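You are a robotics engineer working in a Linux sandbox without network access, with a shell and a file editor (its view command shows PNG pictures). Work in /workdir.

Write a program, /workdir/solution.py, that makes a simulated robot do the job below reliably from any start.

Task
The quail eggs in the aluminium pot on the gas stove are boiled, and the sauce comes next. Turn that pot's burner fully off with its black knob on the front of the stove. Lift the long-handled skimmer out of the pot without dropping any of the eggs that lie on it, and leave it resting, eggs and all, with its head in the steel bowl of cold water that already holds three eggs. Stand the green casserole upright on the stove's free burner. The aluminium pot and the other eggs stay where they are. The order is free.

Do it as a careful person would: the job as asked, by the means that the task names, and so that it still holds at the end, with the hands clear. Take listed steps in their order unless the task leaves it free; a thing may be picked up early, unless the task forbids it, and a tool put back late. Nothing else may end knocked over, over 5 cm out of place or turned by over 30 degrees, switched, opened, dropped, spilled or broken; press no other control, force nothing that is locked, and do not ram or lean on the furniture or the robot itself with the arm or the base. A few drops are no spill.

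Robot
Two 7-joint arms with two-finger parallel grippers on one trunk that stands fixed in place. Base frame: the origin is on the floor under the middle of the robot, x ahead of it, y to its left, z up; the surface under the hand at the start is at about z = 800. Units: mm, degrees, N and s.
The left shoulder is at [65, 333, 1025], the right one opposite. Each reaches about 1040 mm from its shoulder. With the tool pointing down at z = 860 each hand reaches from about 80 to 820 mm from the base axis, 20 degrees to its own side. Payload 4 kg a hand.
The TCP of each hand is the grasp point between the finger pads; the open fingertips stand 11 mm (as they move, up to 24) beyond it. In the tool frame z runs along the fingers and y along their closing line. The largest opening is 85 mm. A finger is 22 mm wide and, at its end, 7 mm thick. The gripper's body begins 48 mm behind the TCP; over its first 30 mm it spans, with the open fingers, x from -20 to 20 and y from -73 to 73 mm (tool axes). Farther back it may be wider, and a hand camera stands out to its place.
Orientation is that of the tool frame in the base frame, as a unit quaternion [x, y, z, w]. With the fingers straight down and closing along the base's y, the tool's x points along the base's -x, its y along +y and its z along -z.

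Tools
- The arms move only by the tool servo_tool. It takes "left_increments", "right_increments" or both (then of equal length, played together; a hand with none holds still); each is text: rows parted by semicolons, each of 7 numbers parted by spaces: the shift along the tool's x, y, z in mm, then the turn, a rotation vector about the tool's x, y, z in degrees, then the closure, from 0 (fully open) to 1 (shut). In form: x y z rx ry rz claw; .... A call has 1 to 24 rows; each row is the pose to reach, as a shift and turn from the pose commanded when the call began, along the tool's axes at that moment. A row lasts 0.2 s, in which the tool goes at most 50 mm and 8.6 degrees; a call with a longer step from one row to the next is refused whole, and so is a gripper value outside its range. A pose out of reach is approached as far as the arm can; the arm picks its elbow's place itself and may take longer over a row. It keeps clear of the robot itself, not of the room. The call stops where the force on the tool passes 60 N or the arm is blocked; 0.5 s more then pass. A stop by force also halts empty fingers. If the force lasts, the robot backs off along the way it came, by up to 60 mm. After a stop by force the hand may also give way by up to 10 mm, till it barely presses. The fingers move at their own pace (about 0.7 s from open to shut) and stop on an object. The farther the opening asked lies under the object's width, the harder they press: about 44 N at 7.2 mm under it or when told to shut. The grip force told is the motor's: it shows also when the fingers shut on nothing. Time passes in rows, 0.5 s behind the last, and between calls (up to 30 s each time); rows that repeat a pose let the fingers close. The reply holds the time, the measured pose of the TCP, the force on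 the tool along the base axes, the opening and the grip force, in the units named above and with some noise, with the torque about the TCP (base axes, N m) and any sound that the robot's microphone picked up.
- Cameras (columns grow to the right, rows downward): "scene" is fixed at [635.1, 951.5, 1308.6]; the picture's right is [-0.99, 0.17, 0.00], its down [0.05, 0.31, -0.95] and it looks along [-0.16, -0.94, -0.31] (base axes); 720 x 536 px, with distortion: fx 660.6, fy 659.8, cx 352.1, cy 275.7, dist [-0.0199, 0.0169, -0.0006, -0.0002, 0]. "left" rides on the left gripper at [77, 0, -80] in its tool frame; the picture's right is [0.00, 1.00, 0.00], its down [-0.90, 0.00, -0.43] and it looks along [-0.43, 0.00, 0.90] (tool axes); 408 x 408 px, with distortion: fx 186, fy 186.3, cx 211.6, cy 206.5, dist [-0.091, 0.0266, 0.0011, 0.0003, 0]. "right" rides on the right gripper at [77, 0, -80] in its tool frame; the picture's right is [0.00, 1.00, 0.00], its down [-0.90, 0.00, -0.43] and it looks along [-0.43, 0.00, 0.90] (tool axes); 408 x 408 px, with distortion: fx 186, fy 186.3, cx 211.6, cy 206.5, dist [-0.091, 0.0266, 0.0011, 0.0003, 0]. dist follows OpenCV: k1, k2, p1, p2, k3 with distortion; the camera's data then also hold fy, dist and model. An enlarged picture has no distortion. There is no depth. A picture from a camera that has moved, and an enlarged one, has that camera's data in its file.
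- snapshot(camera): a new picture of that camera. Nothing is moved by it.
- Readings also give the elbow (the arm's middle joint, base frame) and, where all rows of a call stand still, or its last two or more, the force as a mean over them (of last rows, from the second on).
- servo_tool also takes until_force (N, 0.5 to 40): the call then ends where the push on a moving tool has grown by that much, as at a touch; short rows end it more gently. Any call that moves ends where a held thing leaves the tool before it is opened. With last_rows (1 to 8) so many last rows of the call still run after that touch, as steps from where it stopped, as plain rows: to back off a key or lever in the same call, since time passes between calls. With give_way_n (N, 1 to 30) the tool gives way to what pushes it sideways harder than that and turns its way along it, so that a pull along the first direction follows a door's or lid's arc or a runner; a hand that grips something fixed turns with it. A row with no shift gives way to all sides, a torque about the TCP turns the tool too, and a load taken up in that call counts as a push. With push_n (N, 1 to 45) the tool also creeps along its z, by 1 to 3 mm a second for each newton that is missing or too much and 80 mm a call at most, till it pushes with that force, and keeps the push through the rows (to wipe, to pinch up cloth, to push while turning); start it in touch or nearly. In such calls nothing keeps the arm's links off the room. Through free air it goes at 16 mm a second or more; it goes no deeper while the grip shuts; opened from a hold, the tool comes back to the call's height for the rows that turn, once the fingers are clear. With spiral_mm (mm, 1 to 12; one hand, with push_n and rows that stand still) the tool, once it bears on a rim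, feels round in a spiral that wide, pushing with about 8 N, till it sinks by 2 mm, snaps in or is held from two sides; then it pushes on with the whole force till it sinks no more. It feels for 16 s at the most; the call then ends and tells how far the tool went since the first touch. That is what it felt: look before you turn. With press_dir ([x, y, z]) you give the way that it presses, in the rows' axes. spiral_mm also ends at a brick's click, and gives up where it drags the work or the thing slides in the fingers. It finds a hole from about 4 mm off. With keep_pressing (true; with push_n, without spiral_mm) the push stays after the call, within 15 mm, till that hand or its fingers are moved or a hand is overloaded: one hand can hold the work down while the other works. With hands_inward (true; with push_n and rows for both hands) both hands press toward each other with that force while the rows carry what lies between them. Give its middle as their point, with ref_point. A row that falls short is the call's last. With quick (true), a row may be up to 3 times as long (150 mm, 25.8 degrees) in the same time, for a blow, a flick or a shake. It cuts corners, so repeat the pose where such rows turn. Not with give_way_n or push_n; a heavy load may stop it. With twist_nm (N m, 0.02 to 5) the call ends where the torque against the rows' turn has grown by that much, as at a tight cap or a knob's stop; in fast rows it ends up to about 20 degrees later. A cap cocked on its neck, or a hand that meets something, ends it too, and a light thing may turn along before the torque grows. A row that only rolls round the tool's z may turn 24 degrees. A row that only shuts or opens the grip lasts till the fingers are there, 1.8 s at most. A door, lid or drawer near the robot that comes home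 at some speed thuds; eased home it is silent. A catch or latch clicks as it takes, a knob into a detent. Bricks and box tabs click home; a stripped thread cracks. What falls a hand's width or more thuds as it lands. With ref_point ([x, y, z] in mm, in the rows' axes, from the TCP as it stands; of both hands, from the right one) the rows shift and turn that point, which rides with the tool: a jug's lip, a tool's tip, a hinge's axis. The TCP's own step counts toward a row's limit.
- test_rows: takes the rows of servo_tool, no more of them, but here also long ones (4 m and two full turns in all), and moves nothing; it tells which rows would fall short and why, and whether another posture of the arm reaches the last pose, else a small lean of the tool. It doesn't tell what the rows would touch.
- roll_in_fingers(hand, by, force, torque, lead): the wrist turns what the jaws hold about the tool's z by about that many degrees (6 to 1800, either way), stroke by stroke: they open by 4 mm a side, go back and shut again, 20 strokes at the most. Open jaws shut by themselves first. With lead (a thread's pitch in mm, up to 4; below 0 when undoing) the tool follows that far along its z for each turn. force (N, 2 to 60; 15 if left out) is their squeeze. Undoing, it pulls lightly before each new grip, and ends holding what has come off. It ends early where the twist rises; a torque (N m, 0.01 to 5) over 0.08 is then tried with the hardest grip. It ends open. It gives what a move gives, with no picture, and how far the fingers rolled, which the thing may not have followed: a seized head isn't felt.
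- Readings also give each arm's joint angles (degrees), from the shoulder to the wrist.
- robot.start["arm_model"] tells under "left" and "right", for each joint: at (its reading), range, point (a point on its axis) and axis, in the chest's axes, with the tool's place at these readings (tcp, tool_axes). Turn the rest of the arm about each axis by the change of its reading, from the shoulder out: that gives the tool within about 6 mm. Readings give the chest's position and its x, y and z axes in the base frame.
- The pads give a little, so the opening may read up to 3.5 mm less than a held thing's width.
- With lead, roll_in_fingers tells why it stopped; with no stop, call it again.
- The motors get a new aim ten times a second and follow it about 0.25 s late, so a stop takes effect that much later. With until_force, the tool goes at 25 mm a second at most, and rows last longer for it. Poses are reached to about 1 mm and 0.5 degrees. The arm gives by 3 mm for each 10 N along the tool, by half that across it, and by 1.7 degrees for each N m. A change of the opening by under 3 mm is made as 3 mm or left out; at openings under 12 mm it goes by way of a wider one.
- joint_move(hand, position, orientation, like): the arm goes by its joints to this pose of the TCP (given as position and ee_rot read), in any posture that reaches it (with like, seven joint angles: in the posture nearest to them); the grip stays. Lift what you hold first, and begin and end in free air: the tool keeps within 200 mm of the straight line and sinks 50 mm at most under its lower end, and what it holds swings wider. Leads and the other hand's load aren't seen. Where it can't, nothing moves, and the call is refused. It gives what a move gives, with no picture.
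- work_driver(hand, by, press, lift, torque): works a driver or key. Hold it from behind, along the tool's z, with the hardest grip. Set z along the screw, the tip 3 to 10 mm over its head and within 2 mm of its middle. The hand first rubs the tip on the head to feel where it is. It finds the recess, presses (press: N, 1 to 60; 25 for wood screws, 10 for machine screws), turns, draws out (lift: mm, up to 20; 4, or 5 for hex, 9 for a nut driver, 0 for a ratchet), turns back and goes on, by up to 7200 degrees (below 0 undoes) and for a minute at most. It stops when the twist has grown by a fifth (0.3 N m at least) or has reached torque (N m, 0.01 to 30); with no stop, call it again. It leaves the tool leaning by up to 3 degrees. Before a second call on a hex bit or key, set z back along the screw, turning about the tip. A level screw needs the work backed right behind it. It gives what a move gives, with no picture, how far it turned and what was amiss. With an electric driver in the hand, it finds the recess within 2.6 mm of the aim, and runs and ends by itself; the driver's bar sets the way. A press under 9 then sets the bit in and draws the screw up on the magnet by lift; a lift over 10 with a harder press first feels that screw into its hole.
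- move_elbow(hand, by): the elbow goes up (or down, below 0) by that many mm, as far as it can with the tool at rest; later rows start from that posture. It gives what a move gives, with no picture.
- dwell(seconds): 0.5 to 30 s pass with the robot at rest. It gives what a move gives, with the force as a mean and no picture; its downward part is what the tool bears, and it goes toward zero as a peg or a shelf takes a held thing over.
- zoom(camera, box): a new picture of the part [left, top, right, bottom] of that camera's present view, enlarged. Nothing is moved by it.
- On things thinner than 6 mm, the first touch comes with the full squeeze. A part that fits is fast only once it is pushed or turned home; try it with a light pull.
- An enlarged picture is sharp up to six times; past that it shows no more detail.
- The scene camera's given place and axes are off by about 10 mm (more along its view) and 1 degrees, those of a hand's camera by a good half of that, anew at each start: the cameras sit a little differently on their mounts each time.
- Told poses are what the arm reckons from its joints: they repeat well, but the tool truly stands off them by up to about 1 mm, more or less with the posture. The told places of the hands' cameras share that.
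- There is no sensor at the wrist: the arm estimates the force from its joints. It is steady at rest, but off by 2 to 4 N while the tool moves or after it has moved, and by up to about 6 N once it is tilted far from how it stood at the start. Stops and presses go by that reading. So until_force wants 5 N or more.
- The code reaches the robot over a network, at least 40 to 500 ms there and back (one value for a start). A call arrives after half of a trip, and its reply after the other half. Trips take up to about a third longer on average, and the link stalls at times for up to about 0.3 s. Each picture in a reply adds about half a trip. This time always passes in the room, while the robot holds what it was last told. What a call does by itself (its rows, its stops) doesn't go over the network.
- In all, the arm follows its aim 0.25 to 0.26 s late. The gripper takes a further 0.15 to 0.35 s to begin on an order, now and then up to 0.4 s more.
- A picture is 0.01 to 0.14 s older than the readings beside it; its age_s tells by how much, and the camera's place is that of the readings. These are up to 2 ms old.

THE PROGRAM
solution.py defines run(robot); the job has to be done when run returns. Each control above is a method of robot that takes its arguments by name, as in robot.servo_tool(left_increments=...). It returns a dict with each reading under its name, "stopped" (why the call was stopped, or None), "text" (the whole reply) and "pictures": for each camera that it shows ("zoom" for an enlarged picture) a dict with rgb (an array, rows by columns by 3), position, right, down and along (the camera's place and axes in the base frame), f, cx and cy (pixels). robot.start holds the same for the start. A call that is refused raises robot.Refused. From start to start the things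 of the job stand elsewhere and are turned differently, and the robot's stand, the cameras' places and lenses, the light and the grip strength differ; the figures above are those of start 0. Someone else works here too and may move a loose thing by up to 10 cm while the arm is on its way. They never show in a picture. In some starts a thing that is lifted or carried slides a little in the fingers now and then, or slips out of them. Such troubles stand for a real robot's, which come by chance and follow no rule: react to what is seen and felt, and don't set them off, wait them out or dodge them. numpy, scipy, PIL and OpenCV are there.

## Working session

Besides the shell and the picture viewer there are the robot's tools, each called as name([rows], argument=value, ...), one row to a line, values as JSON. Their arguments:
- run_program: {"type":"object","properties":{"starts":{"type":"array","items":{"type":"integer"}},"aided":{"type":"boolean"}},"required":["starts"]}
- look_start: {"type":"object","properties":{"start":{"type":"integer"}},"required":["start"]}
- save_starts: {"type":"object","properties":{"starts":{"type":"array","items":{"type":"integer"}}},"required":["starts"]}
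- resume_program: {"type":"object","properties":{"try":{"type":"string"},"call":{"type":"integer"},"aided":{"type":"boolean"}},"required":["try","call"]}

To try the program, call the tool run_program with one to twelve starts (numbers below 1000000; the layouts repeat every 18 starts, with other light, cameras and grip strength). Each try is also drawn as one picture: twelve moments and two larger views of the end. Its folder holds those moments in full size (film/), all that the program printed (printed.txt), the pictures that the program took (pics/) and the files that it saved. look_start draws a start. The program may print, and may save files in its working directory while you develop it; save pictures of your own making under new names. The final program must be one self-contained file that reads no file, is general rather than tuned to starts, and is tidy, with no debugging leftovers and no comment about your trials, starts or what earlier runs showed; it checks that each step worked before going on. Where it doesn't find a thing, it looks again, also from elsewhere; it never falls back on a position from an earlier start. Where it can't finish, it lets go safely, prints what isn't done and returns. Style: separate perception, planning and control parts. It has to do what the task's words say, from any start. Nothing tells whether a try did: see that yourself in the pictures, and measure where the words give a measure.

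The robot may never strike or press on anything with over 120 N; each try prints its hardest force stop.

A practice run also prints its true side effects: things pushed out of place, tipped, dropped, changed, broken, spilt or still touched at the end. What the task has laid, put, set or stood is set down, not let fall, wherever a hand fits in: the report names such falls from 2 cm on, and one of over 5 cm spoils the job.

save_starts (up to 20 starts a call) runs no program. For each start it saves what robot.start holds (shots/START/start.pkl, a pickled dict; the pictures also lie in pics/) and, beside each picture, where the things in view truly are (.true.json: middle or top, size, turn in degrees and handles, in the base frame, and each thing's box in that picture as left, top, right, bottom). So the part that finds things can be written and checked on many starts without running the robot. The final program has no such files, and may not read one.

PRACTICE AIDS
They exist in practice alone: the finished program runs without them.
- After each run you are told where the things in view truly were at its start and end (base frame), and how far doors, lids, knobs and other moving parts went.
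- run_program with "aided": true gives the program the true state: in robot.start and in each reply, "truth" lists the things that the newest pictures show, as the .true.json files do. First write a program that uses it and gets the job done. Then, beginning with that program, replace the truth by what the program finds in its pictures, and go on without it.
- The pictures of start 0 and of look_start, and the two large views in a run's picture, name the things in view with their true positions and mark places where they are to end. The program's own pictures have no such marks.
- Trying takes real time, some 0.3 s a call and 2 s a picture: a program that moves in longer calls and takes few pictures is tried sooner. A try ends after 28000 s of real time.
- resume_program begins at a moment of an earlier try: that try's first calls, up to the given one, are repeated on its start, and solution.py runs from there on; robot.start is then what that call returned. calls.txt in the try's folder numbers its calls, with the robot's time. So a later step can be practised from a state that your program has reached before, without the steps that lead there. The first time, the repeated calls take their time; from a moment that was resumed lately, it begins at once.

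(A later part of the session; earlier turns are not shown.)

```bash
cd /workdir && ls . dev runs && cat dev/lib0.py && cat dev/e7.py
```

```text
.:
dev
pics
runs
shots
solution.py
start0

dev:
cal1.py
cal2.py
chk.py
corr0_right.npy
e1.py
e2.py
e3.py
e4.py
e5.py
e6.py
e7.py
geo.py
hands.jpg
kin.py
lib0.py
list.py
m.jpg
m2.jpg
mont.py
scenes0.jpg
scenes1.jpg
tab.py
vis.py

runs:
002_start0
003_start0
004_start0
005_start0
006_start4
007_start4
008_start4
import pickle, time, os, sys
import numpy as np, cv2
from scipy.spatial.transform import Rotation as Rot
def unit(v):
    v=np.asarray(v,float); return v/np.linalg.norm(v)
CAM_P=np.array([77.,0,-80]); TILT=np.radians(25.55)
CAM_R=np.array([[0,1,0],[-np.cos(TILT),0,-np.sin(TILT)],[-np.sin(TILT),0,np.cos(TILT)]]).T
def look_pose(eye,target,down):
    a=unit(np.subtract(target,eye)); d=np.array(down,float); d=unit(d-a*(a@d)); r=np.cross(d,a)
    R=np.column_stack([r,d,a])@CAM_R.T
    return np.array(eye,float)-R@CAM_P,R
def frame(z,x):
    z=unit(z); x=np.array(x,float); x=unit(x-z*(z@x)); return np.column_stack([x,np.cross(z,x),z])
def rot(axis,deg): return Rot.from_rotvec(unit(axis)*np.radians(deg)).as_matrix()
DOWN=frame([0,0,-1],[-1,0,0])
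class Ctl:
    def __init__(s,robot):
        s.r=robot; s.last=robot.start; s.n=0
        s.grip={h:(0. if robot.start[h+'_gripper_width']>80 else (1. if robot.start[h+'_grasp_force']>10 else 1-robot.start[h+'_gripper_width']/85)) for h in('left','right')}
    def pose(s,h): return np.array(s.last[h+'_position'],float),Rot.from_quat(s.last[h+'_ee_rot']).as_matrix()
    def rows(s,h,poses):
        p0,R0=s.pose(h)
        return ';'.join(' '.join('%.3f'%v for v in [*(R0.T@(p-p0)),*Rot.from_matrix(R0.T@R).as_rotvec(degrees=True),s.grip[h]]) for p,R in poses)
    def interp(s,a,b,step,ang,n=None):
        rv=Rot.from_matrix(a[1].T@b[1]).as_rotvec()
        n=n or max(1,int(np.ceil(max(np.linalg.norm(b[0]-a[0])/step,np.degrees(np.linalg.norm(rv))/ang))))
        return [(a[0]+(b[0]-a[0])*k/n,a[1]@Rot.from_rotvec(rv*k/n).as_matrix()) for k in range(1,n+1)]
    def play(s,h,poses,**kw):
        for i in range(0,len(poses),24):
            s.last=s.r.servo_tool(**{h+'_increments':s.rows(h,poses[i:i+24])},**kw)
            if s.last['stopped']:
                print('STOP',s.last['stopped']); break
        return s.last
    def move(s,h,p,R,step=35,ang=6,**kw):
        p=np.array(p,float)
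        r=s.play(h,s.interp(s.pose(h),(p,R),step,ang),**kw)
        q,Q=s.pose(h)
        print(h,'at',q,'err %.1f %.1f'%(np.linalg.norm(q-p),np.degrees(Rot.from_matrix(Q.T@R).magnitude())),'F',r[h+'_force'],'M',r[h+'_moment'],'w',r[h+'_gripper_width'],r[h+'_grasp_force'],'J',r[h+'_joint angles'])
        return r
    def setgrip(s,h,g,n=1):
        s.grip[h]=g; r=s.play(h,[s.pose(h)]*n)
        print(h,'grip',r[h+'_gripper_width'],r[h+'_grasp_force'],r[h+'_force'],r[h+'_moment']); return r
    def save(s,name,r,key):
        pic=r['pictures'][key]
        pickle.dump((pic,r.get('truth')),open(name+'.pkl','wb')); cv2.imwrite(name+'.png',pic['rgb'][:,:,::-1]); return pic
    def snap(s,cam,name): return s.save(name,s.r.snapshot(camera=cam),cam)
    def zoom(s,cam,box,name): return s.save(name,s.r.zoom(camera=cam,box=[int(b) for b in box]),'zoom')
def truth(r):
    t=r['truth']
    return {x['name']:x for x in t}
class Spy:
    def __init__(s,r): s.r=r; s.start=r.start; s.Refused=r.Refused; s.n=0; s.T={}; s.log=[]; s.see(r.start,'start')
    def see(s,r,name):
        s.log.append((s.n,name,{k:v for k,v in r.items() if k!='pictures'}))
        for t in r.get('truth',[]):
            if t['name'] in('skimmer','steel bowl','green casserole','single cream carton','aluminium pot','left burner knob','right burner'):
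                o=s.T.get(t['name']); s.T[t['name']]=t
                key=lambda t:[t.get(k) for k in('centre','yaw','tilt','now')]
                if o and key(o)!=key(t): print('   #',s.n,name,r.get('t'),t['name'],key(t))
        if 'sound' in r['text'].lower() or 'heard' in r['text'].lower() or 'left the' in r['text']: print('   TEXT',[l for l in r['text'].split('\n') if not l.startswith(('left_','right_','chest','t:'))])
    def __getattr__(s,name):
        def f(**kw):
            r=getattr(s.r,name)(**kw); s.n+=1; s.see(r,name); return r
        return f
def grasp(cc,phi,lean=26):
    n=np.array([np.cos(np.radians(phi)),np.sin(np.radians(phi)),0]); t=np.array([-n[1],n[0],0])
    z=-(n*np.sin(np.radians(lean))+np.array([0,0,1])*np.cos(np.radians(lean)))
    return cc+n*106+[0,0,96],frame(z,t)
def sk(head,psi,pitch):
    u=np.array([np.cos(np.radians(psi)),np.sin(np.radians(psi)),0]); w=np.array([-u[1],u[0],0]); Z=np.array([0,0,1.])
    Q=rot(w,pitch)
    a=Q@(u*np.cos(np.radians(24))+Z*np.sin(np.radians(24)))
    return np.array(head)+Q@(u*255+Z*149),frame(-a,w)
def run(robot):
    robot=Spy(robot)
    try: job(robot)
    finally: pickle.dump(robot.log,open('log.pkl','wb'))
def job(robot):
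    c=Ctl(robot); T=robot.T; h='right'
    B=np.array(T['right burner']['top'])*[1,1,0]
    c.move('left',[330,430,1150],DOWN@rot([0,0,1],-20))
    c.move(h,*look_pose(B+[-300,0,1180],B+[0,0,900],[1,0,0])); c.snap(h,'v1')
    c.move(h,*look_pose(B+[-140,-20,1260],B+[-40,-60,900],[0,-1,0])); c.snap(h,'v2')
    c.move(h,*look_pose(B+[-50,-20,1200],B+[0,0,900],[-1,0,0])); c.snap(h,'v3')
    c.move(h,*look_pose(B+[-110,150,1370],B+[-40,230,1000],[-1,0,0])); c.snap(h,'v4'); c.zoom(h,[111,106,311,306],'v4z')
    c.move(h,*look_pose(B+[-300,180,1220],B+[-200,368,900],[-0.3,-0.6,-1])); c.snap(h,'v5'); c.zoom(h,[111,106,311,306],'v5z')
    c.move(h,*look_pose(B+[-330,60,1160],B+[-240,368,870],[0,0,-1])); c.snap(h,'v6'); c.zoom(h,[141,136,281,276],'v6z')
    k=B+[-239,368,851]
    c.grip['left']=1-36/85
    c.move('left',k+[0,6,200],DOWN); c.snap('left','l1')
    c.move('left',k+[0,6,70],DOWN,step=20); c.snap(h,'v7')
    c.move('left',k+[0,6,6],DOWN,step=4)
    c.grip['left']=1-22/85
    c.move('left',k+[0,0,6],DOWN,step=2)
    c.setgrip('left',1-6/85)
    Q=rot([1,0,0],4); c.move('left',k+Q@[0,0,6],Q@DOWN,ang=1)
    c.setgrip('left',1-30/85)
    c.move('left',k+[0,0,150],DOWN,step=15); c.zoom(h,[141,136,281,276],'v8z');c.snap(h,'v8')
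    c.grip['left']=0
    c.move('left',[350,480,1150],DOWN@rot([0,0,1],-20))
    def cas():
        t=T['green casserole']; return np.r_[t['centre'][:2],800],(t['yaw']+90+135)%180-135
    cc,phi=cas(); p,R=grasp(cc,phi)
    c.move(h,p-R[:,2]*190,R); c.snap(h,'c0')
    c.grip[h]=1-50/85
    for i in range(2):
        cc,phi=cas(); p,R=grasp(cc,phi)
        c.move(h,p-R[:,2]*70,R); c.snap(h,'c1')
        if np.linalg.norm(cas()[0]-cc)<3: break
    c.move(h,p,R,step=12); c.snap(h,'c2')
    c.setgrip(h,1)
    c.move(h,p+[0,0,50],R,step=6)
    c.move(h,p+[0,0,175],R,step=15); c.snap(h,'c3')
    if c.last['right_gripper_width']<2: return
    a=cc+[0,0,175]; e=B+[-205,-90,975]
    c.play(h,[grasp(a+(e-a)*t,phi+(-180-phi)*t) for t in np.linspace(0,1,int(abs(-180-phi)/5)+2)[1:]])
    p,R=grasp(B+[0,0,928],180)
    c.move(h,p+[-20,-60,50],R,step=20)
    c.move(h,p+[0,0,40],R,step=20); c.snap(h,'c4')
    if c.last['right_gripper_width']<2: return
    c.move(h,p+[0,0,-5],R,step=3,until_force=6)
    c.setgrip(h,1-50/85)
    p,R=c.pose(h); c.move(h,p-R[:,2]*120,R,step=15); c.snap(h,'c5')
    q,Q=c.pose(h); c.move(h,q+[-30,-40,60],Q)
    c.grip[h]=0
    c.move(h,*look_pose(B+[-110,150,1370],B+[-40,230,1000],[-1,0,0])); c.zoom(h,[111,106,311,306],'s0z')
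    c.move(h,*look_pose(B+[-60,40,1330],B+[-50,230,1050],[-1,0,0])); c.zoom(h,[111,106,311,306],'s1z')
    t=T['skimmer']; psi=t['yaw']; head=np.r_[t['centre'][:2],956]-115*np.array([np.cos(np.radians(psi)),np.sin(np.radians(psi)),0])
    p,R=sk(head,psi,0)
    c.grip[h]=1-45/85
    c.move(h,p-R[:,2]*110,R); c.last=robot.move_elbow(hand=h,by=200); print(c.last['right_joint angles'])
    c.zoom(h,[131,126,291,286],'s2z')
    c.move(h,p,R,step=10); c.snap(h,'s3')
    c.setgrip(h,1-20/85); c.setgrip(h,1)
    c.move(h,p+[0,0,20],R,step=3)
    c.move(h,p+[0,0,115],R,step=8); c.snap(h,'s4'); c.zoom(h,[151,146,271,266],'s4z')
    if c.last['right_gripper_width']<2: return
    def bowl(): return np.r_[T['steel bowl']['centre'][:2],0]
    b=bowl(); ps=-90+np.degrees(np.arcsin((400-b[0])/590))
    c.move('left',*look_pose(b+[0,230,1180],b+[0,0,900],[0,0,-1])); c.snap('left','l2')
    a=head+[0,0,115]; e=bowl()+[0,0,1071]
    ts=np.linspace(0,1,25)[1:]; ts=ts*ts*(3-2*ts)
    c.play(h,[sk(a+(e-a)*t,psi+(ps-psi)*t,0) for t in ts])
    c.move(h,*sk(bowl()+[0,0,920],ps,0),step=12); c.snap(h,'s5'); c.zoom(h,[141,136,281,276],'s5z'); c.zoom('left',[131,126,291,286],'l5z')
    u=np.array([np.cos(np.radians(ps)),np.sin(np.radians(ps)),0])
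    c.move(h,*sk(bowl()+[0,0,900],ps,0),step=12)
    c.move(h,*sk(bowl()-u*22+[0,0,850],ps,9),step=5,ang=1); c.zoom('left',[131,126,291,286],'l6z')
    for z in (842,838,834):
        c.move(h,*sk(bowl()-u*25+[0,0,z],ps,12),step=2,ang=1)
    c.setgrip(h,1-20/85); c.setgrip(h,1-35/85); c.setgrip(h,1-50/85)
    p,R=c.pose(h); c.move(h,p-R[:,2]*100,R,step=10); c.zoom('left',[131,126,291,286],'lend'); c.snap(h,'s6')
```

```bash
cd /workdir && cat dev/vis.py dev/kin.py dev/cal2.py dev/mont.py
```

```text
import json,pickle,glob,os
import numpy as np, cv2
from scipy.spatial.transform import Rotation as Rot
from scipy.optimize import least_squares
np.set_printoptions(precision=1,suppress=True,linewidth=160)
def unit(v):
    v=np.asarray(v,float); return v/np.linalg.norm(v,axis=-1,keepdims=True)
class View:
    def __init__(s,pic,corr=None):
        s.rgb=np.asarray(pic['rgb']); s.pic=pic
        s.p0=np.array(pic['position'],float); s.R0=Rot.from_matrix(np.column_stack([pic['right'],pic['down'],pic['along']])).as_matrix()
        s.f=np.array([pic['f'],pic.get('fy',pic['f'])]); s.c=np.array([pic['cx'],pic['cy']]); s.dist=np.array(pic.get('dist',np.zeros(5)),float)
        s.set(np.zeros(6) if corr is None else corr)
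    def set(s,corr):
        s.p=s.p0+s.R0@corr[:3]; s.R=s.R0@Rot.from_rotvec(corr[3:],degrees=True).as_matrix()
    def project(s,P):
        Q=(np.asarray(P,float)-s.p)@s.R; z=np.maximum(Q[...,2],1e-3); x=Q[...,0]/z; y=Q[...,1]/z
        k1,k2,p1,p2,k3=s.dist; r2=x*x+y*y; k=1+r2*(k1+r2*(k2+r2*k3))
        return np.stack([x*k+2*p1*x*y+p2*(r2+2*x*x),y*k+p1*(r2+2*y*y)+2*p2*x*y],-1)*s.f+s.c
    def norm(s,uv):
        uv=np.asarray(uv,float); K=np.array([[s.f[0],0,s.c[0]],[0,s.f[1],s.c[1]],[0,0,1]])
        n=cv2.undistortPointsIter(uv.reshape(-1,1,2),K,s.dist,None,None,(3,30,1e-8)).reshape(uv.shape)
        return unit(np.concatenate([n,np.ones(uv.shape[:-1]+(1,))],-1))
    def ray(s,uv): return s.norm(uv)@s.R.T
    def onz(s,uv,z):
        d=s.ray(uv); return s.p+d*((z-s.p[2])/d[...,2:])
    def rect(s,z,x0,x1,y0,y1,res=1.):
        X,Y=np.meshgrid(np.arange(x1,x0,-res),np.arange(y1,y0,-res),indexing='ij')
        uv=s.project(np.stack([X,Y,np.full_like(X,z)],-1)).astype(np.float32)
        return cv2.remap(s.rgb,uv[...,0],uv[...,1],cv2.INTER_CUBIC),uv
def load(f,corr=None):
    if f.endswith('.pkl'): return View(pickle.load(open(f,'rb'))[0],corr)
    d=json.load(open(f[:-4]+'.json')); d['rgb']=cv2.imread(f)[:,:,::-1].copy(); return View(d,corr)
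def tri(vs,uvs):
    A=np.zeros((3,3)); b=np.zeros(3)
    for v,uv in zip(vs,uvs):
        d=v.ray(np.array(uv,float)); M=np.eye(3)-np.outer(d,d); A+=M; b+=M@v.p
    P=np.linalg.solve(A,b); return P,[float(np.round(np.linalg.norm(v.project(P)-uv),1)) for v,uv in zip(vs,uvs)]
def grid(v,box=None,scale=2,gamma=1.,step=20):
    im=v.rgb[:,:,::-1]; h,w=im.shape[:2]; l,t,r,b=box or (0,0,w,h)
    im=(255*(im/255.)**gamma).astype(np.uint8)
    M=np.array([[scale,0,-l*scale],[0,scale,-t*scale]],float)
    o=cv2.warpAffine(im,M,(int((r-l)*scale),int((b-t)*scale)),flags=cv2.INTER_CUBIC)
    if step:
      for x in range(-(-l//step)*step,r,step):
        cv2.putText(o,str(x),(int((x-l)*scale)-10,12),0,0.35,(0,255,255),1)
        for y in range(-(-t//step)*step,b,step): cv2.circle(o,(int((x-l)*scale),int((y-t)*scale)),1,(0,255,255),-1)
      for y in range(-(-t//step)*step,b,step): cv2.putText(o,str(y),(0,int((y-t)*scale)+4),0,0.35,(0,255,255),1)
    return o
from scipy.ndimage import map_coordinates, gaussian_filter1d
def circle(c,r,z,n=90,a0=0,a1=360):
    a=np.radians(np.linspace(a0,a1,n,endpoint=False))
    return np.stack([c[0]+r*np.cos(a),c[1]+r*np.sin(a),np.full(n,z,float)],-1),np.stack([-np.sin(a),np.cos(a),0*a],-1)
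def gray(v):
    if not hasattr(v,'g'): v.g=cv2.GaussianBlur(v.rgb.astype(np.float32).mean(2),(0,0),0.6)
    return v.g
def free(v,uv):
    h,w=v.rgb.shape[:2]; ok=(uv[:,0]>4)&(uv[:,0]<w-4)&(uv[:,1]>4)&(uv[:,1]<h-4)
    if w==408:
        n=(uv-v.c)/v.f
        ok&=(n[:,1]<0.13)|((np.abs(n[:,0]+0.03)<0.33)&(n[:,1]<0.65))
    return ok
def search(v,P,T,side,kind,reach,w=3.):
    # side: 3d vector pointing to the 'plus' side
    uv=v.project(P); t=unit(v.project(P+T)-uv); n=np.stack([-t[:,1],t[:,0]],-1)
    d=((v.project(P+side)-uv)*n).sum(1); n*=np.sign(d)[:,None]
    s=np.arange(-reach-w*2,reach+w*2+.01,0.25)
    prof=0
    for k in(-1,0,1):
        q=uv[:,None]+s[None,:,None]*n[:,None]+k*t[:,None]
        prof=prof+map_coordinates(gray(v),[q[...,1],q[...,0]],order=1,mode='nearest')/3
    if kind=='ridge': r=gaussian_filter1d(prof,w*4,axis=1,order=2)*(w*4)**2
    else:
        r=gaussian_filter1d(prof,2.5,axis=1,order=1)*4
        r=r if kind=='up' else -r if kind=='down' else np.abs(r)
    r=np.where(np.abs(s)<=reach,r,-1e9); i=r.argmax(1); a=np.arange(len(P))
    l,m,u=r[a,i-1],r[a,i],r[a,i+1]; ok=(l>-1e8)&(u>-1e8)&(m>2)&free(v,uv)
    off=s[i]+0.25*np.where(ok,(l-u)/(2*(l-2*m+u)-1e-9),0)
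    return uv+off[:,None]*n,n,ok
def draw(im,uv,col,scale=2,org=(0,0),r=1):
    for p in (uv-np.array(org))*scale:
        if np.all(np.abs(p)<5000): cv2.circle(im,(int(round(p[0]*16)),int(round(p[1]*16))),r*16,col,-1,cv2.LINE_AA,4)
import pickle,numpy as np
from scipy.spatial.transform import Rotation as Rot
from scipy.optimize import least_squares
class Kin:
    def __init__(s,start,h):
        m=start['arm_model'][h]; c=np.array(start['chest position'])
        s.q0=np.array(m['at']); s.rng=np.array(m['range']); s.pt=np.array(m['point'])+c; s.ax=np.array(m['axis']); s.ax/=np.linalg.norm(s.ax,axis=1)[:,None]
        s.tcp=np.array(m['tcp'])+c; s.R0=Rot.from_matrix(np.array(m['tool_axes']).T).as_matrix()
    def fk(s,q,pts=False):
        R=np.eye(3); t=np.zeros(3); P=[]
        Rs=Rot.from_rotvec(s.ax*np.radians(q-s.q0)[:,None]).as_matrix()
        for i in range(7):
            P.append(R@s.pt[i]+t)
            t=t+R@(s.pt[i]-Rs[i]@s.pt[i]); R=R@Rs[i]
        return (R@s.tcp+t,R@s.R0)+((np.array(P),) if pts else ())
    def ik(s,p,R,q=None):
        q=s.q0 if q is None else np.array(q,float)
        def f(x):
            a,B=s.fk(x); return np.r_[a-p,300*Rot.from_matrix(B@R.T).as_rotvec(),0.01*(x-q)]
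        r=least_squares(f,np.clip(q,s.rng[:,0]+1,s.rng[:,1]-1),bounds=(s.rng[:,0],s.rng[:,1]))
        return r.x,np.linalg.norm(r.fun[:6])
import sys; sys.path.insert(0,'dev')
from vis import *
fs=sorted(glob.glob('runs/004_start0/pics/*_right.png'))+['runs/002_start0/burn_a.pkl','runs/002_start0/burn_z.pkl','runs/004_start0/bz.pkl']
vs=[load(f) for f in fs]
kinds=['ridge','down','up']
x=np.r_[np.zeros(6),765,-168, 112.5,896, 130,892, 35.5,912]
def model(x,k): return circle(x[6:8],x[8+2*k],x[9+2*k])
for reach in (14,10,6,4,3,2):
    obs=[]
    for i,v in enumerate(vs):
        v.set(x[:6])
        for k,kind in enumerate(kinds):
            P,T=model(x,k); pxmm=v.f[0]/np.linalg.norm(P.mean(0)-v.p)
            q,n,ok=search(v,P,T,np.cross(T,[0,0,1]),kind,max(1.5,min(reach,10 if k else 20)*pxmm),w=max(1,3*pxmm))
            obs.append((i,k,q,n,ok,pxmm))
    def f(y):
        r=[]
        for i,k,q,n,ok,pm in obs:
            vs[i].set(y[:6]); r.append((((vs[i].project(model(y,k)[0])-q)*n).sum(1)/pm)[ok])
        return np.concatenate(r+[y[:3]/5,y[3:6]/.5]+[np.repeat((y[6:8]-[765,-168]),200),np.repeat(y[9]-896,200)])
    s=least_squares(f,x,loss='cauchy',f_scale=max(.7,reach/5)); x=s.x; print(np.round(x,2).tolist(),len(s.fun),np.median(abs(s.fun)))
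o=[]
for i in (0,6,7,8):
    v=vs[i]; v.set(x[:6]); im=grid(v,step=0)
    for k in range(3): draw(im,v.project(model(x,k)[0]),(0,0,255))
    o.append(im)
cv2.imwrite('dev/m.jpg',np.vstack([np.hstack(o[:2]),np.hstack(o[2:])]))
np.save('dev/corr0_right.npy',x[:6])
import sys,cv2,numpy as np,os
out=sys.argv[1]; cols=int(sys.argv[2]); h=int(sys.argv[3]); fs=sys.argv[4:]
ims=[]
for f in fs:
    im=cv2.imread(f)
    if im is None: print('missing',f); continue
    s=h/max(im.shape[:2]); im=cv2.resize(im,None,fx=s,fy=s,interpolation=cv2.INTER_CUBIC if s>1 else cv2.INTER_AREA)
    c=np.zeros((h,h,3),np.uint8); c[:im.shape[0],:im.shape[1]]=im[:h,:h]
    cv2.putText(c,'/'.join(f.split('/')[-2:])[-34:],(3,14),0,0.45,(0,255,255),1); ims.append(c)
while len(ims)%cols: ims.append(np.zeros((h,h,3),np.uint8))
cv2.imwrite(out,np.vstack([np.hstack(ims[i:i+cols]) for i in range(0,len(ims),cols)]))
```

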